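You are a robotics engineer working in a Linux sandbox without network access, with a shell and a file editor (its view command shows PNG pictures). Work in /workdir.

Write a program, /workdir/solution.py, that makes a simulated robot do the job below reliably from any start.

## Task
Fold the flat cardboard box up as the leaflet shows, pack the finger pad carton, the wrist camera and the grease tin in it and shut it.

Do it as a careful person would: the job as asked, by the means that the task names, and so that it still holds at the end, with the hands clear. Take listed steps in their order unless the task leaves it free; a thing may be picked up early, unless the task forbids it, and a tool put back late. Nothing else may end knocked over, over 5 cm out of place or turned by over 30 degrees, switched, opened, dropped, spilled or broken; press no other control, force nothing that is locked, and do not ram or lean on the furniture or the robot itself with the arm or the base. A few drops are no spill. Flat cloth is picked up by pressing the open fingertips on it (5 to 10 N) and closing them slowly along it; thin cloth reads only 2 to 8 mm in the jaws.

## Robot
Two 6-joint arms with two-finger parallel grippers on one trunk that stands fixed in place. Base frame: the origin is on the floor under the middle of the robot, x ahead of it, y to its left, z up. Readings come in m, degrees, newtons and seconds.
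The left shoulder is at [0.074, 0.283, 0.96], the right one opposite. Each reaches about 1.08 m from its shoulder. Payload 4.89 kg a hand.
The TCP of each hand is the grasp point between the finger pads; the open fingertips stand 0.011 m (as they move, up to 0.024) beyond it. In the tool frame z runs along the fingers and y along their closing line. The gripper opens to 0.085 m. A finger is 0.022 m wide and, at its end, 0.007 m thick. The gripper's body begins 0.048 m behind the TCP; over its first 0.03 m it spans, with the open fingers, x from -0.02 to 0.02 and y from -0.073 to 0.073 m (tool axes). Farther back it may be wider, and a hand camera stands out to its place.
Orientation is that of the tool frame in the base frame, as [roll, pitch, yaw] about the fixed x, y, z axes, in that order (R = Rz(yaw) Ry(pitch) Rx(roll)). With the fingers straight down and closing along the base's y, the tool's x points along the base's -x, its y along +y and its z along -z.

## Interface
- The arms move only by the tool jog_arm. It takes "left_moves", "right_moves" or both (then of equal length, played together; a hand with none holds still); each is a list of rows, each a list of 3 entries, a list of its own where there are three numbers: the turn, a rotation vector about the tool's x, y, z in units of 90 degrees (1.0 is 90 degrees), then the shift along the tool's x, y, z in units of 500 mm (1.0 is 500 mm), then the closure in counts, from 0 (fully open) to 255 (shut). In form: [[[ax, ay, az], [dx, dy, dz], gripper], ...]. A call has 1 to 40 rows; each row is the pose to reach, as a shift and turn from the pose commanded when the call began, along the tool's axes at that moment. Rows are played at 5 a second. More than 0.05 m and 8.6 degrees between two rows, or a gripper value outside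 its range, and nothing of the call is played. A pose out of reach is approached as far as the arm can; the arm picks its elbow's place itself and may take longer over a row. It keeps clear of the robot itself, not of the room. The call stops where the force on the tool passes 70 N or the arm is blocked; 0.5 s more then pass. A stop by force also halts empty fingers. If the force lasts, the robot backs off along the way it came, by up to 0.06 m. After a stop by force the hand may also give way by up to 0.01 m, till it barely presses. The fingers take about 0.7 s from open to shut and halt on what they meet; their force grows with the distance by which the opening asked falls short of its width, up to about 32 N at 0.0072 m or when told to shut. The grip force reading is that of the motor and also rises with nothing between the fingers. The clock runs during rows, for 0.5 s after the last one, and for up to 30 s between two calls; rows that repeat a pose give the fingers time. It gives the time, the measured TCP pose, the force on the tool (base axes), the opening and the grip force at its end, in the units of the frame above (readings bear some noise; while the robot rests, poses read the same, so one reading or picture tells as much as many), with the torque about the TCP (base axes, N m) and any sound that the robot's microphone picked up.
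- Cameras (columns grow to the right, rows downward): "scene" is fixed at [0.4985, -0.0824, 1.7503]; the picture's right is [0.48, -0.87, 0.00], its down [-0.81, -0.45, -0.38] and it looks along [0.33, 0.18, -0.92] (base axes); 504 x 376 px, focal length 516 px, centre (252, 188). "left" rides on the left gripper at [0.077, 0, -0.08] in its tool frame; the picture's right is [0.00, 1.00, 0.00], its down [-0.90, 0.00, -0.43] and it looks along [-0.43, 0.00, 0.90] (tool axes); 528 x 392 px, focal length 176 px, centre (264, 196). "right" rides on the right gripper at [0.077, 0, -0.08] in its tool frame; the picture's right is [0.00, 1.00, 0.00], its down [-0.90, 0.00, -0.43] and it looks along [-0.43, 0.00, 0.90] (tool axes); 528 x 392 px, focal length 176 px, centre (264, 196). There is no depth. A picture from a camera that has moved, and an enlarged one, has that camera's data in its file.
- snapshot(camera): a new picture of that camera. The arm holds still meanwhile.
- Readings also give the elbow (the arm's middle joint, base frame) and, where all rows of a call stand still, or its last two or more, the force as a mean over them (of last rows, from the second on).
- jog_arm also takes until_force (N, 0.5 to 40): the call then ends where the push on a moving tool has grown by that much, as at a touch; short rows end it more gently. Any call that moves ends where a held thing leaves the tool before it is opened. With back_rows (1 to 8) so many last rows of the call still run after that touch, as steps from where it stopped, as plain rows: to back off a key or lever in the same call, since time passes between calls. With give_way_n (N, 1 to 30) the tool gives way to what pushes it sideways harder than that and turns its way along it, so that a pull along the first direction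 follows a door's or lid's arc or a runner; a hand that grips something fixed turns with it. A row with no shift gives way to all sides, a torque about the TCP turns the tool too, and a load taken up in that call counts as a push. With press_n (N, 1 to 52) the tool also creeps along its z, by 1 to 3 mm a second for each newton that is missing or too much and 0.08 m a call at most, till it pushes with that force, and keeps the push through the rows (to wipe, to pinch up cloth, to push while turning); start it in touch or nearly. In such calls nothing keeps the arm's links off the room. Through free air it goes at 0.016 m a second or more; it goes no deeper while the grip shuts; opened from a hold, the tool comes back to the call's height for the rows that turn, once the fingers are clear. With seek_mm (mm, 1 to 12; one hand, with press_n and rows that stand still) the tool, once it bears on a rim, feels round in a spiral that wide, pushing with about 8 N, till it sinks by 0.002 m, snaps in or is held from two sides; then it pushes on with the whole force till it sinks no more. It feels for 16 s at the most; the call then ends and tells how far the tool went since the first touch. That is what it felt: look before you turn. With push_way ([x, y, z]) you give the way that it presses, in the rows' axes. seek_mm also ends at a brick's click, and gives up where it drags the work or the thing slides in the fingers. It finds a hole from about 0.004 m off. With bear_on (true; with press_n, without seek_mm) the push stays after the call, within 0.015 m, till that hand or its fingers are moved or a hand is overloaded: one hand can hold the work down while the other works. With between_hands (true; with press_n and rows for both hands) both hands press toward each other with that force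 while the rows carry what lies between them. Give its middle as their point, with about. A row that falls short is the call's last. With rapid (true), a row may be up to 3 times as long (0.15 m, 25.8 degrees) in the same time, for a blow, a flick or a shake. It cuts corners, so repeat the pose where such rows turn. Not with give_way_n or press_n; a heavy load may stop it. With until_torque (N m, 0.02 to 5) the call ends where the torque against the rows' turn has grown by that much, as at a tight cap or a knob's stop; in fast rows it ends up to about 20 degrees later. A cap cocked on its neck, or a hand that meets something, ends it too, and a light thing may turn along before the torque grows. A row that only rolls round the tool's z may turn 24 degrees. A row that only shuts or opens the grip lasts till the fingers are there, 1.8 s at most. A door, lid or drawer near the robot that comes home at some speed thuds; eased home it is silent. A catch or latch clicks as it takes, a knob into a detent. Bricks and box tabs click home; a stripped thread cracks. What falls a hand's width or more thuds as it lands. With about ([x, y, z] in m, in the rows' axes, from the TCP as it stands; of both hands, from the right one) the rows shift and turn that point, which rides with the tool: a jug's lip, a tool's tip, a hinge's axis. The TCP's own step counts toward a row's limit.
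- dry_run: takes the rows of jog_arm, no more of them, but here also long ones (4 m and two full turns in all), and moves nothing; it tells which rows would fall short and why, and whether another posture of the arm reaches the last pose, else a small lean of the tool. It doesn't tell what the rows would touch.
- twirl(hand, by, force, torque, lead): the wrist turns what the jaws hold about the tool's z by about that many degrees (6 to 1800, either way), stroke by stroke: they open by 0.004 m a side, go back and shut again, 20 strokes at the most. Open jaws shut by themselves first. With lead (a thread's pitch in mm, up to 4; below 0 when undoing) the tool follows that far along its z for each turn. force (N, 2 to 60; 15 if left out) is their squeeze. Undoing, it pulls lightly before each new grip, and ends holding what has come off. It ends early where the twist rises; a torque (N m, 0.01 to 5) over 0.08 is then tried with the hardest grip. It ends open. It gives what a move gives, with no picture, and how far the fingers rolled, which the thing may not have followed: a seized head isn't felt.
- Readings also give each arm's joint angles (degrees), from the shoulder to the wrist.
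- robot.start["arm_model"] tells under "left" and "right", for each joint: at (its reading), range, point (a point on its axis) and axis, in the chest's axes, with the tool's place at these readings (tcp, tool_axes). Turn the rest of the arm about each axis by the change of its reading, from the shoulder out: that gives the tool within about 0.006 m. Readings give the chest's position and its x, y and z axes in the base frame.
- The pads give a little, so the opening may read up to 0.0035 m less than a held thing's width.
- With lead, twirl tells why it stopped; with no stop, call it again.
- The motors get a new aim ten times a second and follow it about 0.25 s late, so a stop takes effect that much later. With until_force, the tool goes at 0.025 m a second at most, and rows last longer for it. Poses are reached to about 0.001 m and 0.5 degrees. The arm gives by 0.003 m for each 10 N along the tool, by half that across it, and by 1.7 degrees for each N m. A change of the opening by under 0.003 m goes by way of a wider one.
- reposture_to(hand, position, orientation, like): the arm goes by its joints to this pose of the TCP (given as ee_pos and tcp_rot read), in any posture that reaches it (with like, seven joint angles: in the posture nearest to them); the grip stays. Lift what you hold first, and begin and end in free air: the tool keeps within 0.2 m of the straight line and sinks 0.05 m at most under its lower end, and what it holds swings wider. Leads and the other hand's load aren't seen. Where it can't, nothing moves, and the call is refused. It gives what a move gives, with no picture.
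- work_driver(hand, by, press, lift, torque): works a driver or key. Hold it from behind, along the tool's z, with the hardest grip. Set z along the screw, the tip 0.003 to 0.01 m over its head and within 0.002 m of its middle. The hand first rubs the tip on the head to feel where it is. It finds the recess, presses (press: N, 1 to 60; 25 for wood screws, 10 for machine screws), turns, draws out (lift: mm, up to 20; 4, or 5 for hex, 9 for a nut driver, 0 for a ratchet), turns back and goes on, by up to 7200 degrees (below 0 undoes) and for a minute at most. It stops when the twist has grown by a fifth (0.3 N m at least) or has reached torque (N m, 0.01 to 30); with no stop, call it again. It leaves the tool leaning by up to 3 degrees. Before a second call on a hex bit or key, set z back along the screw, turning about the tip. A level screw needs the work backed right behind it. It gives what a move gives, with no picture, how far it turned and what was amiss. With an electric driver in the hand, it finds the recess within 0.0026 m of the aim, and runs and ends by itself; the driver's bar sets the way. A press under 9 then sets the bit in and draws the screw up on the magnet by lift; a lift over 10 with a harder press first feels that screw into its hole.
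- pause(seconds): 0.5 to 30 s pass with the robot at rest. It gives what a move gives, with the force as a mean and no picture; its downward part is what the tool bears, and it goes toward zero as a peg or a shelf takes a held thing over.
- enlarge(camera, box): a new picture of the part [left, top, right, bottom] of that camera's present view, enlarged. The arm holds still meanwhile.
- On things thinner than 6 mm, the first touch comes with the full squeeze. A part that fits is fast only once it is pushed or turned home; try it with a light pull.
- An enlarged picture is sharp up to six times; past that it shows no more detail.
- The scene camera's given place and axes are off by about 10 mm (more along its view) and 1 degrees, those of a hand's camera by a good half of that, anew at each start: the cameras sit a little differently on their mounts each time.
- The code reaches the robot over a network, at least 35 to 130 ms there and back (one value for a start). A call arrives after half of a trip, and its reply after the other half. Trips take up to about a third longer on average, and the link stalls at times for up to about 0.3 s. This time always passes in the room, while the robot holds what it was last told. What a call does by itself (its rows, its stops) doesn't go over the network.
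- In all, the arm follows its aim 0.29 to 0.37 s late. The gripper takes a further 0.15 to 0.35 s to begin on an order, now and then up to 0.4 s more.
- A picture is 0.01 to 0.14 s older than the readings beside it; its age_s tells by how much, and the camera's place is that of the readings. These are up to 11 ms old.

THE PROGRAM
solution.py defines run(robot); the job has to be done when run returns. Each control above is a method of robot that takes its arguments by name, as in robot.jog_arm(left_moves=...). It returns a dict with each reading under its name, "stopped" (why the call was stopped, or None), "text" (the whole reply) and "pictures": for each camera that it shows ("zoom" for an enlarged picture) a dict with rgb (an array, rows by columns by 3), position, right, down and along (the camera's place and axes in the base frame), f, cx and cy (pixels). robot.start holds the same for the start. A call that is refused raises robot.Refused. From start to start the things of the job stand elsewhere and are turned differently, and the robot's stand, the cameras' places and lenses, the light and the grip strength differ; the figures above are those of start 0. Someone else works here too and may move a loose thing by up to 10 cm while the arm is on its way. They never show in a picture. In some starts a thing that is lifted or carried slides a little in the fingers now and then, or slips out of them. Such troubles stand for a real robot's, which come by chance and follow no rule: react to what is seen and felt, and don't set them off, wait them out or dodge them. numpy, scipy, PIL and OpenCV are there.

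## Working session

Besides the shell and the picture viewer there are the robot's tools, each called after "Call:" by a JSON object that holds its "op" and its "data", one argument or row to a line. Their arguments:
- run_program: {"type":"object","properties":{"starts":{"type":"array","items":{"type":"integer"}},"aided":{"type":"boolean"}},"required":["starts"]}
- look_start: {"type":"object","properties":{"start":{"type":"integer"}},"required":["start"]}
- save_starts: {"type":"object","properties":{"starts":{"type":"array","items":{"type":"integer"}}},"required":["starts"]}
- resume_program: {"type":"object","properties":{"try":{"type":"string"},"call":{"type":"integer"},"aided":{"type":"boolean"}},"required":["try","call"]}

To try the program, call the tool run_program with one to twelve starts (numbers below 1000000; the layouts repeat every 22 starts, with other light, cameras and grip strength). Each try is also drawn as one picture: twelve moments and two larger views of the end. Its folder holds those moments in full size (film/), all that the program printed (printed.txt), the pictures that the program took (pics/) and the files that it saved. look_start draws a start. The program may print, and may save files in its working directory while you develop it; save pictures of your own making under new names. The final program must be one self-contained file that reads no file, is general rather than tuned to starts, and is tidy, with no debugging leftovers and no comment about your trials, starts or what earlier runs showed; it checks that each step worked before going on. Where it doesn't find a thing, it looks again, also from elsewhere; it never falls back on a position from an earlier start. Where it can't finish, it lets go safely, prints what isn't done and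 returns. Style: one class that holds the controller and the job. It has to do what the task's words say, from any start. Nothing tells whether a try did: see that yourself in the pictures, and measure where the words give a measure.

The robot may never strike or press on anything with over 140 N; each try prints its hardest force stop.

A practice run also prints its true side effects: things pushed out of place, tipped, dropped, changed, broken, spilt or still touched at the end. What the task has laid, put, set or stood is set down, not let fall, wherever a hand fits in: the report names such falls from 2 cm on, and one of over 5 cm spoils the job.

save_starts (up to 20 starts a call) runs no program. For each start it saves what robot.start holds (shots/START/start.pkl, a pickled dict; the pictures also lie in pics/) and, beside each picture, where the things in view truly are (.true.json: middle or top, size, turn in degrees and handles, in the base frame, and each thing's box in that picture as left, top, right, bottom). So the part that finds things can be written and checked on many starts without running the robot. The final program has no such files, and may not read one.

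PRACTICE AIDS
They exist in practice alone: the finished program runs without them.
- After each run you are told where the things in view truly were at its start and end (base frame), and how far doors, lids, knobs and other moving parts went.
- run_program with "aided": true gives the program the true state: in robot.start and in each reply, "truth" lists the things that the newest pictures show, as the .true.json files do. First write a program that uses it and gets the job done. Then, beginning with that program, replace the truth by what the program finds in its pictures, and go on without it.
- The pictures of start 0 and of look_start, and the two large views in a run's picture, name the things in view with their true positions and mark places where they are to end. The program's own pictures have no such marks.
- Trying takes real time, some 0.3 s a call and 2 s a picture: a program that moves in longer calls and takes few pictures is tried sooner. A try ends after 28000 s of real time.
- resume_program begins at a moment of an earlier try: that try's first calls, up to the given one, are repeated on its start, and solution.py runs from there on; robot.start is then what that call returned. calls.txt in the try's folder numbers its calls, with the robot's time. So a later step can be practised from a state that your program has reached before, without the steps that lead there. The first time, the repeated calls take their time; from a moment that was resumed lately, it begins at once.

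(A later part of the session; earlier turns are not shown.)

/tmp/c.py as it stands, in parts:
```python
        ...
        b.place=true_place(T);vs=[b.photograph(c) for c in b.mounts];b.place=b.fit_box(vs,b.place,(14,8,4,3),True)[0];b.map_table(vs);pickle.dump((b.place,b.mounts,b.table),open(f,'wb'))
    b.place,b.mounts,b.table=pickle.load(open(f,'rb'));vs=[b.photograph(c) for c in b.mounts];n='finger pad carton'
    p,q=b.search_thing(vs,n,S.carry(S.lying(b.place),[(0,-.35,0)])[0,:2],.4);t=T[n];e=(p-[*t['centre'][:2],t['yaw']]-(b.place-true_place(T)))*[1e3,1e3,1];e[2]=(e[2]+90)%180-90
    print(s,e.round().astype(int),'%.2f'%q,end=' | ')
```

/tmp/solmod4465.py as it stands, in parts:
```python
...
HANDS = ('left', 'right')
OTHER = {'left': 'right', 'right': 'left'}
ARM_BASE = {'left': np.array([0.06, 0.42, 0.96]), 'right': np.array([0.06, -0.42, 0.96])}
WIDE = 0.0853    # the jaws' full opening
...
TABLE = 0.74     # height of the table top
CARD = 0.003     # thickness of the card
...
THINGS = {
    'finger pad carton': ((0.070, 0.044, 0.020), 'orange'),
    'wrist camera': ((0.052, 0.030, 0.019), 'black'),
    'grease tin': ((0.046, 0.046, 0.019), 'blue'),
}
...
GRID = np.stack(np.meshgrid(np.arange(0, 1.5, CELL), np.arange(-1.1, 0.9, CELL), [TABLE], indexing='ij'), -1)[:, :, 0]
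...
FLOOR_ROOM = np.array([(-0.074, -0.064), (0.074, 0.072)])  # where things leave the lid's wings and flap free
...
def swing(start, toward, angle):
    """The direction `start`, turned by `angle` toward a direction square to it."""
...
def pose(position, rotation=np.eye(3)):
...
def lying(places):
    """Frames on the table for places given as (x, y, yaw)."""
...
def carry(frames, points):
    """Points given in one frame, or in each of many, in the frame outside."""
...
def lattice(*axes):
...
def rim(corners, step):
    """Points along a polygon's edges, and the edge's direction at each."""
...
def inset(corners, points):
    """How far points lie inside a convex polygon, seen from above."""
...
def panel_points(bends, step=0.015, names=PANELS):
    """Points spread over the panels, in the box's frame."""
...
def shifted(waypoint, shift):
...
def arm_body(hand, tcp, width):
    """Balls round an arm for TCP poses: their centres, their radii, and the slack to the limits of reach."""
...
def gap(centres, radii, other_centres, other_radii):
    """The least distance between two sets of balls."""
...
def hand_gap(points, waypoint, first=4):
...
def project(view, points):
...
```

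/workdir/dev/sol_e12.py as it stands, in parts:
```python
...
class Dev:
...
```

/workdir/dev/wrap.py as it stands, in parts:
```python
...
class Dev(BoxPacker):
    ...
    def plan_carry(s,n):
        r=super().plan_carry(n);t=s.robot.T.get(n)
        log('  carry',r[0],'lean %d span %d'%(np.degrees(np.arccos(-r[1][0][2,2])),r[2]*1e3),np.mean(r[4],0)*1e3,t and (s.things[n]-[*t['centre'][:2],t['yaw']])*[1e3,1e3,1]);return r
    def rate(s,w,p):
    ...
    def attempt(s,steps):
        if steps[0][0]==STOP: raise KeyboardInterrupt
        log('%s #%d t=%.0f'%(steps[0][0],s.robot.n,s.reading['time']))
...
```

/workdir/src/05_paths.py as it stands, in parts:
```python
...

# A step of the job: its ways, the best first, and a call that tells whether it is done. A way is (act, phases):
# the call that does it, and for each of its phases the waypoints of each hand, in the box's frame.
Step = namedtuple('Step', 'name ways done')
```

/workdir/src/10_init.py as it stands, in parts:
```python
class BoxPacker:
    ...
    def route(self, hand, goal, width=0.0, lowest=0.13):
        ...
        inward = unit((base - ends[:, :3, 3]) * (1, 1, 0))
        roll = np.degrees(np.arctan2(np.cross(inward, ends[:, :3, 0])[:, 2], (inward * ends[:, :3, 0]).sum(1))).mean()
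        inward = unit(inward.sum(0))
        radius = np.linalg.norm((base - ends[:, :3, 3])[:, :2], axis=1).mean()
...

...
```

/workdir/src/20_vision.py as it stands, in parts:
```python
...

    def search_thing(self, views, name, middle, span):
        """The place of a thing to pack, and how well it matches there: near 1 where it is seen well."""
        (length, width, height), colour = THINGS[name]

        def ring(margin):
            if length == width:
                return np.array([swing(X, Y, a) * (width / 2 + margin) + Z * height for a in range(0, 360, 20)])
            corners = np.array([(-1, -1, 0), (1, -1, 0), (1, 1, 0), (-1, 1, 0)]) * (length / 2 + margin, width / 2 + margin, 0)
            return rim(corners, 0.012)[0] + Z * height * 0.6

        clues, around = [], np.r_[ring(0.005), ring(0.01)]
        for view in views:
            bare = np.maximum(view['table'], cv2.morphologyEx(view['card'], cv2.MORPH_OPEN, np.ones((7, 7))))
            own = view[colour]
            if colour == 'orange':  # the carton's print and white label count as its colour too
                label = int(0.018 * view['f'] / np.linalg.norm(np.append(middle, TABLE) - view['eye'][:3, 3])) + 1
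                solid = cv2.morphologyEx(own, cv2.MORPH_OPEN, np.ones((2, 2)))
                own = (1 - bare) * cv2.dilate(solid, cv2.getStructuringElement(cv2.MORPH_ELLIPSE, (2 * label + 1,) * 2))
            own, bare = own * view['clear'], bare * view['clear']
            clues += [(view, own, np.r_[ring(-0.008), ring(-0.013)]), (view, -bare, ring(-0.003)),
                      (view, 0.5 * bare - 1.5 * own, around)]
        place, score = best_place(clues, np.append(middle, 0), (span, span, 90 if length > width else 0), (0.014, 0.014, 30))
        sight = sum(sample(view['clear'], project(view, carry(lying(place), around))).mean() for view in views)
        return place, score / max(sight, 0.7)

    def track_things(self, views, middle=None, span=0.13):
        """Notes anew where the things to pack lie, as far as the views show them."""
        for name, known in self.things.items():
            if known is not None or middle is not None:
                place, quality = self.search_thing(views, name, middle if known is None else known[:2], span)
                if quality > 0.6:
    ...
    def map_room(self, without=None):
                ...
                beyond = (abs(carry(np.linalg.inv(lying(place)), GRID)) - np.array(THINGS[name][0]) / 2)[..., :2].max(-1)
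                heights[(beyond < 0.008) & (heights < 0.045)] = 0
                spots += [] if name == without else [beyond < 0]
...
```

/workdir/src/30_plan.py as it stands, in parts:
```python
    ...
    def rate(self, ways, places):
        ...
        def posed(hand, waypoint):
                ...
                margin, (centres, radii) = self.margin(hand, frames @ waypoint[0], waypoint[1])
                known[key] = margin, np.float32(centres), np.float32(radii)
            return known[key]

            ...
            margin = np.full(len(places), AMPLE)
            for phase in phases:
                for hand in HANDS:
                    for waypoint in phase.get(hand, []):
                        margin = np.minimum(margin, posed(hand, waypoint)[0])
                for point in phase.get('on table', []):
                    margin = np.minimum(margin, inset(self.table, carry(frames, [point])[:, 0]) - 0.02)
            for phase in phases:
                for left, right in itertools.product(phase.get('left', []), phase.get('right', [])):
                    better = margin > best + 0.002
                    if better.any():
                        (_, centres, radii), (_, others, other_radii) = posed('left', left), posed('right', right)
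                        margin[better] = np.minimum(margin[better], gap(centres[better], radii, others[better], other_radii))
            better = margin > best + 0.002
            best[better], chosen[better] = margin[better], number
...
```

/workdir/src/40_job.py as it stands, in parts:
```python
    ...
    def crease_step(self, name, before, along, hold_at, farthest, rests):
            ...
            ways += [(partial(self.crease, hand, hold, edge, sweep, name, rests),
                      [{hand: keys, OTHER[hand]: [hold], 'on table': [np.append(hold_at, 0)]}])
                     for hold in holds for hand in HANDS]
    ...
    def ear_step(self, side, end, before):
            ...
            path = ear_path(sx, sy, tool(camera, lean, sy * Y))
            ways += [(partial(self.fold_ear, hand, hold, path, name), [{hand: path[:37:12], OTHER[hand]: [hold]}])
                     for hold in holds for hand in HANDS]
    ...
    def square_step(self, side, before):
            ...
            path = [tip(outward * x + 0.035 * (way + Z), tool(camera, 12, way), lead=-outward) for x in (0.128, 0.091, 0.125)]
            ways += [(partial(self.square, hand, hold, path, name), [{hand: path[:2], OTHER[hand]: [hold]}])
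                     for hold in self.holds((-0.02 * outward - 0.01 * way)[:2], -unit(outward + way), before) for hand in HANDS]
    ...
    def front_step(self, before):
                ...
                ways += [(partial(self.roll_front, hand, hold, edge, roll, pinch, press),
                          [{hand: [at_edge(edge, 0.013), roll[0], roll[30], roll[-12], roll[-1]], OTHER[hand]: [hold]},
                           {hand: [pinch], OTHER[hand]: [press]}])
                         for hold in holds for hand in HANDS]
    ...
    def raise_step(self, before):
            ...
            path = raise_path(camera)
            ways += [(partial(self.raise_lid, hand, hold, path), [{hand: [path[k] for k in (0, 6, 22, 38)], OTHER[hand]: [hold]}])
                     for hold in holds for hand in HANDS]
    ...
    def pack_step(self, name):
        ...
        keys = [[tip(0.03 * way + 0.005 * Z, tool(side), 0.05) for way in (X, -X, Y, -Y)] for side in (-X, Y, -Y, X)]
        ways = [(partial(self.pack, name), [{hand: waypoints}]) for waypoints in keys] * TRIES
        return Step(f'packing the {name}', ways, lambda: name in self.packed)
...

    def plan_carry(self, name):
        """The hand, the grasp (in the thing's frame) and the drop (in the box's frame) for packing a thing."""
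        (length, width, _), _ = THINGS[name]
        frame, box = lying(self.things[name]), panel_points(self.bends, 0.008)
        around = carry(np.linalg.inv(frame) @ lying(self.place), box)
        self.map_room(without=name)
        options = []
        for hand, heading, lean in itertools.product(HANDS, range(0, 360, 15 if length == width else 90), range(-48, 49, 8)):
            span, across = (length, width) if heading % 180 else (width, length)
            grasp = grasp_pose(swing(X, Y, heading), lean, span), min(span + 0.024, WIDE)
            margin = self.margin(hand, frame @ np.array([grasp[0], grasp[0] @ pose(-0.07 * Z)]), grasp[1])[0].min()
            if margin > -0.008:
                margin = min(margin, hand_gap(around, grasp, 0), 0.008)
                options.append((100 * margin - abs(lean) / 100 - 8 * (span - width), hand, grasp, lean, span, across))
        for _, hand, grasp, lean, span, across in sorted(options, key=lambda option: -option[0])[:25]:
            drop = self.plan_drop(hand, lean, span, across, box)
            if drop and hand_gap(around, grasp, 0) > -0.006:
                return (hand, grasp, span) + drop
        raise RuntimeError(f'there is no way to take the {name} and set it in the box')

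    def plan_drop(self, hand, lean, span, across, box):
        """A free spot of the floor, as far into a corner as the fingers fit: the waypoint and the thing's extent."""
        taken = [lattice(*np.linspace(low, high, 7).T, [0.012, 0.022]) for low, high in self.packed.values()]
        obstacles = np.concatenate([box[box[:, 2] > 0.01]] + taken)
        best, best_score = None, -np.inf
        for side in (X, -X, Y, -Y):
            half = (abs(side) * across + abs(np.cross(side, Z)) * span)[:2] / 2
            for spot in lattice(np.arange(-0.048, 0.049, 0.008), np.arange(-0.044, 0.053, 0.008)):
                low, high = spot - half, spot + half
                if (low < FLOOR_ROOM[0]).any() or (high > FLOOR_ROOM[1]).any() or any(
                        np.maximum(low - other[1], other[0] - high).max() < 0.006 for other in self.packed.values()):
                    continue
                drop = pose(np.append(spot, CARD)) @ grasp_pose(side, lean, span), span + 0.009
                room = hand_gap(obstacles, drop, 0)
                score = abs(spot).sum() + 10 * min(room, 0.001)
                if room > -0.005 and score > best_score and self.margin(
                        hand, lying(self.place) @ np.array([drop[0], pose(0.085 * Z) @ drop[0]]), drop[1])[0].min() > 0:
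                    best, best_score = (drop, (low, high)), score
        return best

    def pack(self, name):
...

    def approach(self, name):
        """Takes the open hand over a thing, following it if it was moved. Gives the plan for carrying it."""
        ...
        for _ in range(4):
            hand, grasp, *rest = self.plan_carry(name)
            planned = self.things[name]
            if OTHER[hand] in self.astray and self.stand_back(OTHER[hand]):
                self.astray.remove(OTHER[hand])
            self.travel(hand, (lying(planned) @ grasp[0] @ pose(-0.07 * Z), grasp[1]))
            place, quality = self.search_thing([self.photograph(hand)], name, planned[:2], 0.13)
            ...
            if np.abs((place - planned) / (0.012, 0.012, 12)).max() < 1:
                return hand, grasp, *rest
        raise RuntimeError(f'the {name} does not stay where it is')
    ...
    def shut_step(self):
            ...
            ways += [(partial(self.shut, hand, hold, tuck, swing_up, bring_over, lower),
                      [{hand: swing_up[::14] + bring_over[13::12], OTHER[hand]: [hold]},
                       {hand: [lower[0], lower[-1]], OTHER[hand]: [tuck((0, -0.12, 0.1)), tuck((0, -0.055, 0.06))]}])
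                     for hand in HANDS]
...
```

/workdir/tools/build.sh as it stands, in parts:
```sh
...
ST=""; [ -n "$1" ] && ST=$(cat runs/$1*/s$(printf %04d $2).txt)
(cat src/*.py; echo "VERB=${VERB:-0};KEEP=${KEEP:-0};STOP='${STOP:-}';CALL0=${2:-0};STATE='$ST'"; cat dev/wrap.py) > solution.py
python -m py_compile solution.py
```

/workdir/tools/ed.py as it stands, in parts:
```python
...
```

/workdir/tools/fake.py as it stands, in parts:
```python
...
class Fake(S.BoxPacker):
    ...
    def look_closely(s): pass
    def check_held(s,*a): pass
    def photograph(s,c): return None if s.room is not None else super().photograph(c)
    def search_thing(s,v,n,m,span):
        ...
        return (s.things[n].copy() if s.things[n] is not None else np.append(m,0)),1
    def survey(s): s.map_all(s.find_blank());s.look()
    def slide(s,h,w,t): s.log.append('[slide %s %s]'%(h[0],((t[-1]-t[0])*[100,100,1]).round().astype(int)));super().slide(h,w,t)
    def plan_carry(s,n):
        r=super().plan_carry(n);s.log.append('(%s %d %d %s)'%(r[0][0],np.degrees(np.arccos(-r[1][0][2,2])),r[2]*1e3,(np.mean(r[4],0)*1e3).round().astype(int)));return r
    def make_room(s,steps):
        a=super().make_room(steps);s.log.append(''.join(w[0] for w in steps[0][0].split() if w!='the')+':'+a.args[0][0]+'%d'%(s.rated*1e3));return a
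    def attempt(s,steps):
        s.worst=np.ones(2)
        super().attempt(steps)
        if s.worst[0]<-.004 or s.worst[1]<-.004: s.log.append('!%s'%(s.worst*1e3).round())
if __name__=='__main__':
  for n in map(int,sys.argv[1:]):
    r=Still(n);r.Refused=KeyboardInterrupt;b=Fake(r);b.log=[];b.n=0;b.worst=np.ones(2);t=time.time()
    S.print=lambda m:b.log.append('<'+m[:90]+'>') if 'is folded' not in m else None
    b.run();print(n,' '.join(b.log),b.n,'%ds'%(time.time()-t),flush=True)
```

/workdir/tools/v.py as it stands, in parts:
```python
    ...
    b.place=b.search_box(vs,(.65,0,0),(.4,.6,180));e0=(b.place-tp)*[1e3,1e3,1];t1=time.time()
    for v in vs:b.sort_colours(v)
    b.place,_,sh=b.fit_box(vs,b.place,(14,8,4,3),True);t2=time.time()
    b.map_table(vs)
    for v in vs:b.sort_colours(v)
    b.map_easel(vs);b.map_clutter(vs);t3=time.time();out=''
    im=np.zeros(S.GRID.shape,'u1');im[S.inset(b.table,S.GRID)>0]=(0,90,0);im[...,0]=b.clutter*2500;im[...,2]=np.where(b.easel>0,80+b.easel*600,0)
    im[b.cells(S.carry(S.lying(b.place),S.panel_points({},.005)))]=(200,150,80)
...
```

```bash
cd /workdir && cat > /tmp/c2.py <<'EOF'
import sys;sys.path.insert(0,'tools')
from off import *
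S=load();cols=[]
for s in (2,3,10,13,18):
    b=S.BoxPacker(Still(s));T=truth(s);b.place,b.mounts,b.table=pickle.load(open('/tmp/cal%d.pkl'%s,'rb'));t=T['finger pad carton']
    for c in b.mounts:
        v=b.photograph(c);u,w=S.project(v,np.array(t['centre'])+np.append((b.place-true_place(T))[:2],0));k=v['f']/np.linalg.norm(t['centre']-v['eye'][:3,3])*.12/90
        M=np.array([[k,0,u-45*k],[0,k,w-45*k]]);g=lambda a:cv2.warpAffine(np.float32(a if a.ndim==3 else np.dstack([a]*3)*255),M,(90,90),flags=cv2.WARP_INVERSE_MAP)
        cols.append(np.vstack([g(v['rgb']),g(np.dstack([v['orange'],v['table']*.5,v['card']])*255*(.5+.5*v['clear'][...,None]))]))
cv2.imwrite('/tmp/a.png',np.hstack(cols)[...,::-1])
EOF
python /tmp/c2.py
```

```text
[ WARN:0@1.418] global loadsave.cpp:1063 imwrite_ Unsupported depth image for selected encoder is fallbacked to CV_8U.
```

View /tmp/a.png

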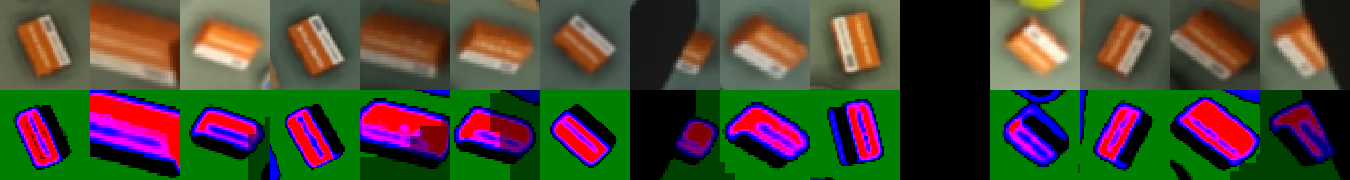

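```bash
cd /workdir && python - <<'EOF'
s=open('src/20_vision.py').read()
a=s.index("    def search_thing");b=s.index("    def track_things")
s=s[:a]+'''    def search_thing(self, views, name, middle, span):
        """The place of a thing to pack, and how well it matches there: near 1 where it is seen well.

        The views are merged into a plan of what hides the ground both at the table's height and at the thing's."""
        (length, width, height), colour = THINGS[name]
        half = int((span + 0.06) / 0.002)
        plan = {'eye': pose(np.append(middle, TABLE + 1), np.diag([1, -1, -1])), 'f': 1 / 0.002, 'centre': half}
        offsets = np.arange(-half, half + 1) * 0.002
        spots = np.stack(np.meshgrid(middle[0] + offsets, middle[1] - offsets, [TABLE]), -1)[:, :, 0]
        sums = np.zeros((3,) + spots.shape[:2])
        for view in views:
            bare = np.maximum(view['table'], cv2.morphologyEx(view['card'], cv2.MORPH_OPEN, np.ones((9, 9))))
            levels = project(view, np.array([spots + 0.003 * Z, spots + height * Z]))
            weight = sample(view['clear'], levels).min(0) * (view['f'] / np.linalg.norm(spots - view['eye'][:3, 3], axis=-1)) ** 2
            sums += weight * np.array([np.ones_like(weight), 0.5 - sample(bare, levels).max(0), sample(view[colour], levels[1])])
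        body, tint = sums[1:] * (inset(self.table, spots) > -0.01) / np.maximum(sums[0], 1e4)
        tint = np.minimum(2.5 * cv2.GaussianBlur(tint, (0, 0), 4), 1)

        def ring(margin):
            if length == width:
                return np.array([swing(X, Y, angle) * (width / 2 + margin) for angle in range(0, 360, 20)])
            return rim(np.array([(-1, -1, 0), (1, -1, 0), (1, 1, 0), (-1, 1, 0)]) * (length / 2 + margin, width / 2 + margin, 0), 0.01)[0]

        clues = [(plan, tint, np.zeros((1, 3))), (plan, body, np.r_[ring(0), ring(-0.003), ring(-0.01)]),
                 (plan, -body, np.r_[ring(0.003), ring(0.006), ring(0.011)])]
        place, score = best_place(clues, np.append(middle, 0), (span, span, 90 if length > width else 0), (0.012, 0.012, 30))
        colour_score = sample(tint, project(plan, lying([place])[:, :3, 3]))[0]
        return place, colour_score * (score - colour_score)

'''+s[b:]
open('src/20_vision.py','w').write(s)
s=open('/tmp/c.py').read()
s=s.replace(";n='finger pad carton'\n    p,q",";print(s,end=' ')\n    for n in S.THINGS:\n     p,q").replace("    print(s,e.round().astype(int),'%.2f'%q,end=' | ')","     print(e.round().astype(int)[:2 if 'tin' in n else 3],'%.2f'%q,end=' ')\n    print(end='\\n' if s%2 else '| ')")
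open('/tmp/c.py','w').write(s)
EOF
time python /tmp/c.py | sed 's/  */ /g; s/\[ /[/g'
```

```text
0 [-3 1 0] 0.81 [0 3 -1] 0.70 [2 1] 0.75 | 1 [-2 2 0] 0.80 [0 3 0] 0.65 [1 2] 0.82 
2 [-6 1 -2] 0.64 [-5 -1 -2] 0.66 [1 1] 0.66 | 3 [-3 1 -2] 0.77 [-3 3 0] 0.60 [0 0] 0.78 
4 [-3 3 1] 0.67 [1 5 2] 0.58 [0 2] 0.78 | 5 [-1 1 -1] 0.82 [-1 0 3] 0.65 [3 3] 0.71 
6 [0 1 1] 0.79 [1 4 -3] 0.63 [3 3] 0.74 | 7 [-2 0 2] 0.76 [1 2 -2] 0.61 [0 0] 0.87 
8 [-2 4 0] 0.72 [4 1 -1] 0.60 [1 4] 0.68 | 9 [-3 3 1] 0.81 [0 2 -2] 0.55 [1 0] 0.68 
10 [-2 0 1] 0.73 [-3 7 2] 0.55 [2 1] 0.81 | 11 [0 3 -3] 0.76 [-1 3 1] 0.67 [1 1] 0.75 
12 [0 2 2] 0.77 [3 3 3] 0.63 [3 2] 0.80 | 13 [3 1 4] 0.65 [1 3 -6] 0.62 [2 2] 0.81 
14 [-3 0 0] 0.81 [-2 1 1] 0.62 [1 0] 0.69 | 15 [-3 2 1] 0.75 [-1 0 0] 0.62 [1 1] 0.67 
16 [-4 3 -4] 0.65 [-1 4 1] 0.52 [2 0] 0.65 | 17 [-1 3 -3] 0.70 [1 2 -1] 0.57 [1 2] 0.76 
18 [-3 2 -4] 0.70 [-1 2 -1] 0.52 [0 2] 0.86 | 19 [2 -1 2] 0.67 [1 0 -1] 0.67 [3 1] 0.71 
real	0m52.407s
user	0m53.172s
sys	0m3.801s
```

```bash
cd /workdir && python - <<'EOF'
s=open('/tmp/c.py').read()
s=s.replace("     p,q=b.search_thing(vs,","""     ws=[]
     for v in vs:
        c=v['clear'].copy();x=np.array(T[n]['centre']);u=S.project(v,x);d=(x-v['eye'][:3,3])@v['eye'][:3,2]
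        if d>0 and abs(u).max()<900: cv2.circle(c,tuple(int(k) for k in u),int(v['f']*.06/d),0,-1)
        ws.append({**v,'clear':c})
     p,q=b.search_thing(ws,""").replace("print(e.round().astype(int)[:2 if 'tin' in n else 3],'%.2f'%q,end=' ')","print('%.2f'%q,end=' ')").replace("s%2","s%5==4")
open('/tmp/c3.py','w').write(s)
EOF
python /tmp/c3.py; grep -n "quality" src/*.py | cut -c1-120
```

```text
0 0.15 0.13 0.34 | 1 0.13 0.37 0.31 | 2 0.03 0.35 0.22 | 3 -0.00 0.39 0.21 | 4 0.15 0.36 0.31 
5 0.07 0.38 0.31 | 6 0.15 0.37 0.21 | 7 0.12 0.32 0.27 | 8 0.16 0.41 0.35 | 9 0.10 0.36 0.24 
10 0.05 0.34 0.32 | 11 0.10 0.41 0.29 | 12 0.14 0.37 0.28 | 13 -0.00 0.36 0.25 | 14 0.13 0.38 0.23 
15 -0.02 0.37 0.29 | 16 0.02 0.36 0.19 | 17 0.20 0.37 0.18 | 18 0.10 0.39 0.18 | 19 -0.01 0.34 0.19 
src/20_vision.py:226:                place, quality = self.search_thing(views, name, middle if known is None else known[
src/20_vision.py:227:                if quality > 0.6:
src/40_job.py:191:                place, quality = self.search_thing([self.photograph(hand), self.photograph('scene')], 
src/40_job.py:193:                if quality > 0.6:
src/40_job.py:263:        place, quality = self.search_thing([self.photograph(hand)], name, middle, 0.03)
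src/40_job.py:264:        if quality < 0.45 or not self.is_inside(place):
src/40_job.py:280:            place, quality = self.search_thing([self.photograph(hand)], name, planned[:2], 0.13)
src/40_job.py:281:            if quality < 0.6:
```

```bash
cd /workdir && python - <<'EOF'
import sys;sys.path.insert(0,'tools')
from ed import edit
edit('src/20_vision.py',
("""        place, score = best_place(clues, np.append(middle, 0), (span, span, 90 if length > width else 0), (0.012, 0.012, 30))
        colour_score = sample(tint, project(plan, lying([place])[:, :3, 3]))[0]
        return place, colour_score * (score - colour_score)
""","""        place, _ = best_place(clues, np.append(middle, 0), (span, span, 90 if length > width else 0), (0.012, 0.012, 30))
        checks = (tint, np.zeros((1, 3))), (2 * body, ring(-0.005)), (-2 * body, ring(0.01))
        return place, min(sample(image, project(plan, carry(lying(place), points))).mean() for image, points in checks)
"""),("if quality > 0.6:","if quality > 0.5:"))
edit('src/40_job.py',("if quality > 0.6:","if quality > 0.5:"),("if quality < 0.6:","if quality < 0.4:"),("quality < 0.45 or","quality < 0.25 or"))
EOF
sed -i "s/print(e.round().astype(int)\[:2 if 'tin' in n else 3\],/print(/; s/s%2/s%5==4/" /tmp/c.py; python /tmp/c.py > /tmp/o1 & python /tmp/c3.py; wait; cat /tmp/o1
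```

```text
0 -0.14 -0.09 0.37 | 1 -0.63 -0.02 0.39 | 2 -0.21 0.03 0.36 | 3 -0.43 0.12 0.13 | 4 -0.64 -0.09 0.20 
5 -0.12 0.03 0.26 | 6 -0.10 -0.00 0.33 | 7 -0.12 0.13 0.32 | 8 0.14 0.18 0.28 | 9 -0.76 -0.06 0.16 
10 -0.28 -0.11 0.17 | 11 -0.23 0.01 0.23 | 12 -0.38 -0.09 0.10 | 13 -0.15 -0.15 0.08 | 14 -0.04 0.05 0.26 
15 -0.18 -0.10 0.19 | 16 0.04 -0.08 -0.13 | 17 0.10 -0.07 0.34 | 18 -0.02 -0.05 -0.08 | 19 -0.13 0.21 0.14 
0 0.99 0.83 0.84 | 1 0.97 0.72 0.98 | 2 0.74 0.99 0.62 | 3 0.98 0.78 0.99 | 4 0.91 0.53 0.71 
5 0.97 0.98 0.75 | 6 0.99 0.86 0.74 | 7 0.98 0.75 1.00 | 8 0.96 0.56 0.49 | 9 1.00 0.47 0.67 
10 0.98 0.52 1.00 | 11 1.00 0.84 0.73 | 12 1.00 0.79 0.84 | 13 0.84 0.93 0.94 | 14 1.00 0.98 0.73 
15 0.98 0.83 0.66 | 16 0.93 0.56 0.79 | 17 0.93 0.59 0.81 | 18 0.99 0.51 1.00 | 19 0.68 0.93 0.59 
```

```bash
cd /workdir && sed -i 's/if quality > 0.5:/if quality > 0.45:/' src/20_vision.py src/40_job.py; export OMP_NUM_THREADS=1 OPENBLAS_NUM_THREADS=1; timeout 560 python tools/fake.py 0 1 2 3 4 5 6 > /tmp/o1 2>&1 & timeout 560 python tools/fake.py 7 8 9 13 17 19 > /tmp/o2 2>&1; wait; cat /tmp/o1 /tmp/o2 | sed 's/  */ /g; s/\[ /[/g; s/:[lrfwg]18//g'
```

```text
0 fns:r17 [slide l [-8 0 0]] ffs:l17 fnfe fffe fnbe ffbe sns sfs rfw fnw ffw ff rl pfpc (l 48 44 [-32 20]) ![-16. 17.] pwc (r 48 52 [-32 -44]) ![-7. 28.] pgt (r 0 46 [48 36]) sl:l17 306 54s
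1 fns:r17 [slide l [-12 2 0]] ffs:l17 fnfe fffe fnbe ffbe sns sfs rfw fnw ffw ff rl pfpc (r 48 70 [-24 -36]) ![-16. 20.] pwc (r 8 52 [48 36]) pgt (r 0 46 [-40 44]) sl 306 62s
2 fns:r17 [slide l [-12 -8 -8]] ffs:l17 fnfe fffe fnbe ffbe sns sfs rfw fnw ffw ff rl <raising the lid: the right hand has no clear way> [slide l [-2 2 0]] rl pfpc (r 23 44 [-40 36]) ![-11. 190.] pwc <packing the wrist camera: there is no way to take the wrist camera and set it in the box> pwc <packing the wrist camera: there is no way to take the wrist camera and set it in the box> pwc <packing the wrist camera: there is no way to take the wrist camera and set it in the box> pwc <packing the wrist camera: there is no way to take the wrist camera and set it in the box> pwc <packing the wrist camera: there is no way to take the wrist camera and set it in the box> pwc <packing the wrist camera: there is no way to take the wrist camera and set it in the box> <Stopped: packing the wrist camera fails again and again. Not done: packing the wrist camer> 265 62s
3 fns:r17 [slide l [-12 -4 -8]] ffs:l17 fnfe fffe fnbe ffbe sns sfs rfw fnw ffw ff rl pfpc (r 31 44 [32 44]) ![-16. 173.] pwc (r 0 30 [-48 44]) pgt (r 48 46 [16 -20]) ![-12. 268.] sl 304 57s
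4 fns:r17 [slide l [-6 -2 -16]] ffs:l17 fnfe fffe fnbe ffbe sns sfs rfw:r17 fnw ffw ff rl pfpc <packing the finger pad carton: there is no way to take the finger pad carton and set it in> pfpc <packing the finger pad carton: there is no way to take the finger pad carton and set it in> pfpc <packing the finger pad carton: there is no way to take the finger pad carton and set it in> pfpc <packing the finger pad carton: there is no way to take the finger pad carton and set it in> pfpc <packing the finger pad carton: there is no way to take the finger pad carton and set it in> pfpc <packing the finger pad carton: there is no way to take the finger pad carton and set it in> <Stopped: packing the finger pad carton fails again and again. Not done: packing the finger> 233 50s
5 fns:r17 [slide l [-8 -4 16]] ffs:l17 fnfe fffe:l17 fnbe ffbe sns sfs rfw fnw ffw ff:r9 <folding the flap: the right hand has no clear way> ff:r11 <folding the flap: the right hand has no clear way> ff:r11 <folding the flap: the right hand has no clear way> [slide l [4 0 -24]] ff rl pfpc (r 23 70 [48 28]) ![-12. 159.] pwc (l 0 30 [-48 44]) ![-11. 92.] pgt (r 8 46 [-48 -28]) <packing the grease tin: the right hand has no clear way> pgt (l 15 46 [-48 -28]) sl 346 100s
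6 fns:r17 [slide l [-8 -2 8]] ffs:l17 fnfe fffe fnbe ffbe sns sfs rfw fnw ffw ff rl pfpc (r 8 70 [-48 20]) pwc (r 0 30 [48 44]) pgt (r 8 46 [48 -28]) sl 305 63s
7 fns:r17 [slide l [-10 0 -48]] ffs:l17 fnfe fffe fnbe ffbe sns sfs rfw fnw ffw:l8 ff:l9 rl pfpc (r 15 70 [48 28]) ![-7. 172.] pwc (l 8 30 [-48 44]) pgt (l 39 46 [-48 -20]) ![-16. 97.] sl 304 53s
8 fns:r17 [slide l [-6 -6 -8]] ffs:l17 fnfe fffe fnbe ffbe sns sfs rfw fnw ffw ff rl pfpc (r 0 44 [-40 36]) pwc (r 0 30 [48 44]) pgt (r 31 46 [48 -28]) ![-12. 215.] sl 304 53s
9 fns:r17 [slide l [-10 6 16]] ffs:l17 fnfe fffe:l16 fnbe ffbe sns sfs rfw fnw:r13 ffw ff:r13 <folding the flap: the right hand has no clear way> ff:r13 <folding the flap: the right hand has no clear way> [slide l [2 0 -16]] ff rl pfpc (r 39 44 [-32 36]) ![-19. 198.] pwc (r 0 30 [48 44]) pgt (r 0 46 [48 -28]) sl 327 72s
13 fns:l14 <folding the near side: the left hand has no clear way> fns:l14 <folding the near side: the left hand has no clear way> fns:l14 <folding the near side: the left hand has no clear way> [slide l [0 12 16]] fns:r17 ffs:l17 fnfe fffe fnbe ffbe sns sfs rfw fnw ffw ff rl <raising the lid: the right hand has no clear way> [slide l [-2 4 -8]] rl pfpc (r 48 70 [-48 36]) ![-12. 149.] pwc (r 23 30 [48 44]) ![-12. 141.] pgt (r 15 46 [48 -28]) ![-12. 223.] sl 341 69s
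17 fns:r17 ffs:l17 fnfe fffe:l14 fnbe ffbe sns sfs [slide l [-4 0 -8]] rfw fnw ffw ff rl pfpc (r 31 44 [-32 36]) <packing the finger pad carton: the right hand has no clear way> pfpc (r 31 44 [-32 36]) <packing the finger pad carton: the right hand has no clear way> pfpc (r 31 44 [-32 36]) <packing the finger pad carton: the right hand has no clear way> pfpc (r 31 44 [-32 36]) <packing the finger pad carton: the right hand has no clear way> pfpc (r 31 44 [-32 36]) <packing the finger pad carton: the right hand has no clear way> pfpc (r 31 44 [-32 36]) <packing the finger pad carton: the right hand has no clear way> <Stopped: packing the finger pad carton fails again and again. Not done: packing the finger> 233 70s
19 fns [slide l [-2 0 32]] ffs:l17 fnfe fffe fnbe ffbe sns sfs rfw fnw ffw ff rl <raising the lid: the right hand has no clear way> [slide l [-2 8 -8]] rl pfpc (r 31 44 [-32 36]) ![-12. 187.] pwc (r 0 30 [48 44]) pgt (r 0 46 [-48 -28]) <packing the grease tin: the right hand has no clear way> pgt (r 0 46 [-48 -28]) sl 331 89s
```

```bash
cd /workdir && python - <<'EOF'
import sys;sys.path.insert(0,'tools')
from ed import edit
edit('tools/fake.py',
("""    def attempt(s,steps):
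""","""    def travel(s,h,w,held=0.):
        if s.route(h,w[0],max(w[1],s.width[h],held)) is None:
            s.k=getattr(s,'k',0)+1;pickle.dump(({k:v for k,v in s.__dict__.items() if k not in('robot','views','reading')},{k:v for k,v in s.reading.items() if k!='pictures'},h,w,held),open('/tmp/fk_%d_%d.pkl'%(s.start_n,s.k),'wb'))
        super().travel(h,w,held)
    def attempt(s,steps):
"""),("b.log=[];","b.log=[];b.start_n=n;"),
("    def survey(s): s.map_all(s.find_blank());s.look()","""    def survey(s):
        f='/tmp/sv%d.pkl'%s.start_n
        if not os.path.exists(f): s.map_all(s.find_blank());pickle.dump({k:getattr(s,k) for k in('place','things','table','easel','clutter')},open(f,'wb'))
        s.__dict__.update(pickle.load(open(f,'rb')))
        for n,p in s.things.items():
            if p is None: t=truth(s.start_n)[n];p=s.things[n]=np.array([*t['centre'][:2],t['yaw']])
            s.clutter[np.linalg.norm(S.GRID[...,:2]-p[:2],axis=-1)<S.THINGS[n][0][0]/2+.025]=0
        s.map_room();s.look()"""),
("'<'+m[:90]+'>'","'<'+m.split(': ')[1][:40]+'>'"))
edit('src/20_vision.py',("heights[(beyond < 0.008) & (heights < 0.045)] = 0","heights[beyond < 0.01] = 0"))
EOF
export OMP_NUM_THREADS=1 OPENBLAS_NUM_THREADS=1; python tools/fake.py 5 13 > /tmp/o1 2>&1 & python tools/fake.py 17 19 9 > /tmp/o2 2>&1; wait
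cat > /tmp/r.py <<'EOF'
import sys;sys.path.insert(0,'tools')
from off import *
S=load();np.set_printoptions(precision=0,suppress=True,linewidth=200)
for f in sorted(glob.glob('/tmp/fk_*.pkl')):
    d,r,h,w,held=pickle.load(open(f,'rb'));b=S.BoxPacker(Still(17));b.__dict__.update(d);b.reading=r;W=max(w[1],b.width[h],held)
    def parts(P):
        c,rad,sl=S.arm_body(h,P,W);return np.array([sl,(b.room_at(c)-rad).min(-1),S.gap(c,rad,*b.body(S.OTHER[h]))])*1e3
    up=np.array([S.pose(S.Z*z)@w[0] for z in(0,.03,.06,.1,.15)]);st=np.array([S.pose(S.Z*z)@b.aim[h] for z in(0,.05,.1)])
    print(f[8:-4],h,'ok' if b.route(h,w[0],W) else 'NO',w[0][:3,3]*100,'goal',*parts(up).round(),'start',*parts(st).round())
EOF
python /tmp/r.py | sed 's/  */ /g; s/\[ /[/g; s/\.//g'; python -c "
import pickle;print([j['range'] for j in pickle.load(open('shots/0/start.pkl','rb'))['arm_model']['left']['joints']])"
```

```text
13_1 left NO [35 -37 80] goal [66 62 57 49 35] [176 192 212 241 269] [23 12 1 -21 -38] start [242 242 242] [393 402 402] [225 215 209]
13_2 left NO [35 -37 80] goal [66 62 57 49 35] [176 192 212 241 269] [23 12 1 -21 -38] start [242 242 242] [393 402 402] [225 215 209]
13_3 left NO [35 -37 80] goal [66 62 57 49 35] [176 192 212 241 269] [23 12 1 -21 -38] start [242 242 242] [393 402 402] [225 215 209]
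13_4 right NO [35 7 83] goal [143 143 143 143 143] [411 425 442 453 453] [-2 -17 -27 -36 -23] start [30 30 30] [314 314 314] [225 226 228]
19_1 right NO [33 1 83] goal [116 116 116 116 116] [449 463 471 481 488] [-12 -19 -18 -18 -19] start [40 40 40] [321 321 321] [196 198 203]
19_2 right NO [52 -19 85] goal [4 4 4 4 4] [205 218 234 259 280] [208 209 210 193 181] start [297 297 297] [13 24 39] [376 375 375]
5_1 right NO [26 36 80] goal [54 54 54 54 54] [418 436 455 479 479] [10 -6 -16 -24 -44] start [254 254 244] [325 360 360] [303 319 340]
5_2 right NO [26 36 80] goal [54 54 54 54 54] [418 436 455 479 479] [10 -6 -16 -24 -44] start [254 254 244] [325 360 360] [303 319 340]
5_3 right NO [26 36 80] goal [54 54 54 54 54] [418 436 455 479 479] [10 -6 -16 -24 -44] start [254 254 244] [325 360 360] [303 319 340]
5_4 right NO [66 19 85] goal [9 3 -4 -15 -31] [169 185 203 231 254] [217 218 212 196 185] start [7 2 -6] [54 74 98] [400 399 398]Traceback (most recent call last):
  File "<string>", line 2, in <module>
    import pickle;print([j['range'] for j in pickle.load(open('shots/0/start.pkl','rb'))['arm_model']['left']['joints']])
                                             ~~~~~~~~~~~~~~~~~~~~~~~~~~~~~~~~~~~~~~~~~~~~~~~~~~~~~~~~~~~~~~~~^^^^^^^^^^
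KeyError: 'joints'
```

```bash
cd /workdir && python - <<'EOF'
import sys,re;sys.path.insert(0,'tools')
from ed import edit
edit('src/05_paths.py',
("""Step = namedtuple('Step', 'name ways done')
""","""Step = namedtuple('Step', 'name ways done')


def phase(hand, waypoints, hold=None):
    \"\"\"One hand comes down to its waypoints and rises from them, while the other stays at `hold`.\"\"\"
    above = [shifted(waypoint, Z * max(0.125 - waypoint[0][2, 3], 0)) for waypoint in (waypoints[0], waypoints[-1])]
    return {hand: list(waypoints) + above, OTHER[hand]: [hold] if hold else []}
"""))
edit('src/10_init.py',
("""        roll = np.degrees(np.arctan2(np.cross(inward, ends[:, :3, 0])[:, 2], (inward * ends[:, :3, 0]).sum(1))).mean()
""","""        rolls = np.degrees(np.arctan2(np.cross(inward, ends[:, :3, 0])[:, 2], (inward * ends[:, :3, 0]).sum(1)))
        centre = 12 * np.sign(base[1])  # the middle of the last joint's range
        roll = ((rolls - centre + 180) % 360 - 180 + centre).mean()
"""))
edit('src/30_plan.py',
("""            for phase in phases:
                for hand in HANDS:
                    for waypoint in phase.get(hand, []):
                        margin = np.minimum(margin, posed(hand, waypoint)[0])
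                for point in phase.get('on table', []):
                    margin = np.minimum(margin, inset(self.table, carry(frames, [point])[:, 0]) - 0.02)
            for phase in phases:
                for left, right in itertools.product(phase.get('left', []), phase.get('right', [])):
                    better = margin > best + 0.002
                    if better.any():
                        (_, centres, radii), (_, others, other_radii) = posed('left', left), posed('right', right)
                        margin[better] = np.minimum(margin[better], gap(centres[better], radii, others[better], other_radii))
""","""            for waypoints, hand in itertools.product(phases, HANDS):
                for waypoint in waypoints[hand]:
                    margin = np.minimum(margin, posed(hand, waypoint)[0])
            for waypoints in phases:
                for left, right in itertools.product(waypoints['left'], waypoints['right']):
                    better = margin > best + 0.002
                    if better.any():
                        (_, centres, radii), (_, others, other_radii) = posed('left', left), posed('right', right)
                        between = gap(centres[better], radii, others[better], other_radii)
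                        margin[better] = np.minimum(margin[better], between)
"""),
("""                known[key] = margin, np.float32(centres), np.float32(radii)
""","""                if waypoint[0][2, 3] < 0.04:  # a hand that presses on the card needs the table under it
                    margin = np.minimum(margin, inset(self.table, centres[:, 0]) - 0.02 + on_edge(waypoint))
                known[key] = margin, np.float32(centres), np.float32(radii)
""" if 0 else """                known[key] = margin, np.float32(centres), np.float32(radii)
"""),
("""            for waypoints in phases:
                for left""","""            for waypoints in phases:
                if 'backed' in waypoints:
                    margin = np.minimum(margin, inset(self.table, carry(frames, [waypoints['backed']])[:, 0]) - 0.02)
                for left"""))
edit('src/05_paths.py',
("""def phase(hand, waypoints, hold=None):
    \"\"\"One hand comes down to its waypoints and rises from them, while the other stays at `hold`.\"\"\"""",
"""def phase(hand, waypoints, hold=None, **needs):
    \"\"\"One hand comes down to its waypoints and rises from them, while the other stays at `hold`.

    A point given as `backed` must have the table under it.\"\"\""""),
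("OTHER[hand]: [hold] if hold else []}","OTHER[hand]: [hold] if hold else [], **needs}"))
edit('src/40_job.py',
("[{hand: keys, OTHER[hand]: [hold], 'on table': [np.append(hold_at, 0)]}])","[phase(hand, keys, hold, backed=(*hold_at, 0))])"),
("[{hand: path[:37:12], OTHER[hand]: [hold]}]","[phase(hand, path[:37:12], hold)]"),
("[{hand: path[:2], OTHER[hand]: [hold]}]","[phase(hand, path[:2], hold)]"),
("""[{hand: [at_edge(edge, 0.013), roll[0], roll[30], roll[-12], roll[-1]], OTHER[hand]: [hold]},
                           {hand: [pinch], OTHER[hand]: [press]}])""","""[phase(hand, [at_edge(edge, 0.013), roll[0], roll[30], roll[-12], roll[-1]], hold),
                           phase(OTHER[hand], [press], pinch)])"""),
("[{hand: [path[k] for k in (0, 6, 22, 38)], OTHER[hand]: [hold]}]","[phase(hand, [path[k] for k in (0, 6, 22, 38)], hold)]"),
("[{hand: waypoints}]","[phase(hand, waypoints)]"),
("""[{hand: swing_up[::14] + bring_over[13::12], OTHER[hand]: [hold]},
                       {hand: [lower[0], lower[-1]], OTHER[hand]: [tuck((0, -0.12, 0.1)), tuck((0, -0.055, 0.06))]}])""",
"""[phase(hand, swing_up[::14] + bring_over[13::12], hold)] +
                      [phase(OTHER[hand], [tuck((0, -0.12, 0.04)), tuck((0, -0.055, 0.06))], back) for back in lower[::15]])"""),
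)
s=open('src/40_job.py').read()
a=s.index("    def plan_carry");b=s.index("    def approach")
s=s[:a]+'''    def plan_carry(self, name):
        """How to take a thing to the box or, if the hand must lean far to reach it, first to a nearer spot."""
        (length, width, _), _ = THINGS[name]
        frame, box = lying(self.things[name]), panel_points(self.bends, 0.008)
        around = carry(np.linalg.inv(frame) @ lying(self.place), box)
        self.map_room(without=name)
        options = []
        for hand, heading, lean in itertools.product(HANDS, range(0, 360, 15 if length == width else 90), range(-56, 41, 8)):
            span, across = (length, width) if heading % 180 else (width, length)
            grasp = grasp_pose(swing(X, Y, heading), lean, span), min(span + 0.024, WIDE)
            poses = frame @ np.array([grasp[0], grasp[0] @ pose(-0.07 * Z), pose(0.085 * Z) @ grasp[0]])
            margin = self.margin(hand, poses, grasp[1])[0].min()
            if margin > -0.008 and (margin := min(margin, hand_gap(around, grasp, 0), 0.008)) > -0.008:
                options.append((100 * margin - abs(lean) / 100 - 8 * (span - width), hand, grasp, lean, span, across))
        options.sort(key=lambda option: -option[0])
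        for _, hand, grasp, lean, span, across in options[:25]:
            if abs(lean) <= 24 and (drop := self.plan_drop(hand, lean, span, across, box)):
                return Carry(hand, *grasp, span, *drop)
        for _, hand, grasp, _, span, _ in options[:5]:
            if (drop := self.plan_fetch(hand, grasp, self.things[name])) is not None:
                return Carry(hand, *grasp, span, drop, None)
        raise RuntimeError(f'there is no way to take the {name} and set it in the box')

    def plan_drop(self, hand, lean, span, across, box):
        """A free spot of the floor, as far into a corner as the fingers fit: the TCP's pose and the thing's extent."""
        taken = [lattice(*np.linspace(low, high, 7).T, [0.012, 0.022]) for low, high in self.packed.values()]
        obstacles = np.concatenate([box[box[:, 2] > 0.01]] + taken)
        best, best_score = None, -np.inf
        for side in (X, -X, Y, -Y):
            half = (abs(side) * across + abs(np.cross(side, Z)) * span)[:2] / 2
            for spot in lattice(np.arange(-0.048, 0.049, 0.008), np.arange(-0.044, 0.053, 0.008)):
                low, high = spot - half, spot + half
                if abs(spot).sum() + 0.03 < best_score or (low < FLOOR_ROOM[0]).any() or (high > FLOOR_ROOM[1]).any() or any(
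                        np.maximum(low - other[1], other[0] - high).max() < 0.008 for other in self.packed.values()):
                    continue
                drop = pose(np.append(spot, CARD)) @ grasp_pose(side, lean, span)
                room = hand_gap(obstacles, (drop, span + 0.009), 0)
                margin = self.margin(hand, lying(self.place) @ np.array([drop, pose(0.085 * Z) @ drop]), span)[0].min()
                score = abs(spot).sum() + 10 * min(room, 0.001) + min(margin, 0.02)
                if room > -0.004 and margin > 0.004 and score > best_score:
                    best, best_score = (drop, (low, high)), score
        return best

    def plan_fetch(self, hand, grasp, place):
        """The TCP's pose, in the box's frame, for setting a thing down on the nearest free spot in easy reach."""
        shifts = lattice(np.arange(-0.5, 0.5, 0.02), np.arange(-0.5, 0.5, 0.02), [0, -30, 30])
        frames = lying(place + shifts[np.argsort(np.linalg.norm(shifts * (1, 1, 0.001), axis=1))][1:])
        spots, box = frames[:, :3, 3], carry(lying(self.place), panel_points(self.bends, 0.03))
        frames = frames[(np.linalg.norm((spots - ARM_BASE[hand])[:, :2], axis=1) < 0.84) & (inset(self.table, spots) > 0.06)
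                        & (self.room_at(spots) > 0.07) & (np.linalg.norm(spots[:, None] - box, axis=-1).min(1) > 0.08)]
        for frame in frames:
            if self.free_margin(hand, np.array([frame @ grasp[0], pose(0.085 * Z) @ frame @ grasp[0]]), grasp[1]).min() > 0.004:
                return np.linalg.inv(lying(self.place)) @ frame @ grasp[0]
        return None

    def pack(self, name):
        """Picks a thing up and sets it down where planned or, if that fails on the way, back where it lay."""
        plan = self.approach(name)
        hand = plan.hand
        frame = lying(self.things[name]) @ pose(Z * CARD * self.is_inside(self.things[name])) @ plan.grasp
        self.move(hand, [(frame @ pose(-0.04 * Z), plan.opening)], 0.01)
        if self.move(hand, [(frame, plan.opening)], 0.005, until_force=6):
            raise RuntimeError(f'the fingers came down on the {name}')
        self.grip(hand, 0.0)
        self.check_held(hand, name, plan.opening)
        self.move(hand, [(pose(0.02 * Z) @ frame, 0.0)], 0.008)
        self.check_held(hand, name, plan.opening)
        self.things[name] = None
        try:
            self.travel(hand, *self.placed([(pose(0.08 * Z) @ plan.drop, 0.0)]), held=plan.span)
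            self.check_held(hand, name, plan.opening)
            if plan.extent:
                self.look_closely()
            if self.follow(hand, [(pose(0.012 * Z) @ plan.drop, 0.0)], 0.01, until_force=5):
                raise RuntimeError(f'the {name} met something on its way down')
        except RuntimeError:
            if self.is_holding(hand):
                self.travel(hand, (pose(0.03 * Z) @ frame, 0.0), held=plan.span)
                self.set_down(hand, name, frame)
            raise
        frame = lying(self.place) @ plan.drop
        self.set_down(hand, name, frame)
        place, quality = self.search_thing([self.photograph(hand)], name, frame[:2, 3], 0.03)
        if quality < 0.25:
            raise RuntimeError(f'the {name} does not show where it was set down')
        if plan.extent and self.is_inside(place):
            self.packed[name] = plan.extent
            del self.things[name]
        else:
            self.things[name] = place

'''+s[b:]
s=s.replace("""            hand, grasp, *rest = self.plan_carry(name)
            planned = self.things[name]
""","""            plan, planned = self.plan_carry(name), self.things[name]
            hand = plan.hand
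""").replace("(lying(planned) @ grasp[0] @ pose(-0.07 * Z), grasp[1])","(lying(planned) @ plan.grasp @ pose(-0.07 * Z), plan.opening)").replace("return hand, grasp, *rest","return plan")
open('src/40_job.py','w').write(s)
edit('src/05_paths.py',("# A step of the job:","""# A way to carry a thing: the hand, its TCP's pose in the thing's frame, the jaws' opening before and in the grip,
# the TCP's last pose in the box's frame, and the corners of what the thing then covers of the box's floor, if any.
Carry = namedtuple('Carry', 'hand grasp opening span drop extent')

# A step of the job:"""))
edit('dev/wrap.py',("""r[0],'lean %d span %d'%(np.degrees(np.arccos(-r[1][0][2,2])),r[2]*1e3),np.mean(r[4],0)*1e3,""","""r[0],'lean %d span %d'%(np.degrees(np.arccos(-r.grasp[2,2])),r.span*1e3),r.drop[:2,3]*1e3,"""))
edit('tools/fake.py',("np.degrees(np.arccos(-r[1][0][2,2])),r[2]*1e3,(np.mean(r[4],0)*1e3)","np.degrees(np.arccos(-r.grasp[2,2])),r.span*1e3,(r.drop[:2,3]*1e3)"),
("def check_held(s,*a): pass","def check_held(s,*a): pass\n    def set_down(s,h,n,f): super().set_down(h,n,f);g=f@np.linalg.inv(s.cp.grasp);s.things[n]=np.array([*g[:2,3],np.degrees(np.arctan2(g[1,0],g[0,0]))])"),
("r=super().plan_carry(n);","r=s.cp=super().plan_carry(n);"),
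("if steps[0][0]" if 0 else "s.worst=np.ones(2)\n","s.worst=np.ones(2)\n        if s.tries[steps[0].name]>3: raise RuntimeError('x: enough')\n"))
EOF
rm /tmp/fk_*; export OMP_NUM_THREADS=1 OPENBLAS_NUM_THREADS=1; timeout 570 python tools/fake.py 0 1 2 3 4 5 > /tmp/o1 2>&1 & timeout 570 python tools/fake.py 7 8 9 13 17 19 > /tmp/o2 2>&1; wait; cat /tmp/o1 /tmp/o2 | sed 's/  */ /g; s/\[ /[/g; s/:[lrfwg]1[78]//g; s/ffs fnfe fffe fnbe ffbe sns sfs/../; s/rfw fnw ffw ff rl/../'
```

```text
0 fns [slide l [-8 2 0]] .. .. pfpc (l 23 44 [25 44]) pwc (r 48 52 [-15 -232]) ![-7. 282.] pwc (l 0 30 [-48 44]) pgt (r 0 46 [-48 -28]) sl 321 59s
1 fns [slide l [-12 8 16]] .. .. pfpc (r 23 70 [43 28]) pwc (r 8 52 [-32 54]) pgt (r 0 46 [-48 -28]) sl 306 58s
2 fns [slide l [-14 -6 -8]] .. .. pfpc (r 0 44 [-40 36]) pwc <there is no way to take the wrist camera> pwc <there is no way to take the wrist camera> pwc <there is no way to take the wrist camera> pwc <there is no way to take the wrist camera> <x> 250 52s
3 fns [slide l [-12 -4 -8]] .. .. pfpc (r 23 70 [-43 28]) <the right hand has no clear way> pfpc (r 8 44 [-40 38]) pwc (r 0 30 [48 44]) pgt (r 55 46 [-84 -293]) ![-7. 329.] pgt (r 0 46 [48 -28]) sl 332 72s
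4 fns [slide l [-6 -2 -16]] .. .. pfpc <there is no way to take the finger pad c> pfpc <there is no way to take the finger pad c> pfpc <there is no way to take the finger pad c> pfpc <there is no way to take the finger pad c> <x> 233 49s
5 fns [slide l [-6 -2 8]] .. rfw fnw ffw [slide l [2 0 -16]] ff rl pfpc (l 0 44 [-40 36]) pwc (l 0 30 [48 44]) pgt (r 15 46 [-40 -40]) sl 313 66s
7 fns [slide l [-10 0 -48]] .. rfw fnw ffw:l8 ff:l9 rl pfpc (r 0 44 [-40 36]) pwc (l 0 30 [48 44]) pgt (l 15 46 [44 -28]) sl 304 51s
8 fns [slide l [-6 -6 -8]] .. .. pfpc (r 0 44 [-40 36]) pwc (r 0 30 [48 44]) pgt (r 31 46 [64 -312]) pgt (r 0 46 [48 -28]) sl 322 56s
9 fns [slide l [-8 -4 24]] .. rfw:r16 fnw ffw ff:l16 rl pfpc (r 0 44 [-40 36]) pwc (r 0 30 [48 44]) pgt (r 0 46 [48 -28]) sl 305 43s
13 [slide l [-4 14 0]] fns .. .. pfpc (r 0 44 [-40 36]) pwc (r 0 30 [48 44]) pgt (r 0 46 [48 -28]) sl 305 58s
17 fns ffs fnfe fffe:l14 fnbe ffbe sns sfs [slide l [0 0 -8]] .. pfpc (r 0 44 [-40 36]) pwc (r 0 30 [48 44]) pgt (l 15 46 [52 -28]) sl 304 44s
19 fns [slide l [0 8 0]] .. rfw fnw ffw:l16 ff rl pfpc (r 0 44 [-40 36]) pwc (r 0 30 [48 44]) pgt (r 0 46 [48 -28]) sl 305 46s
```

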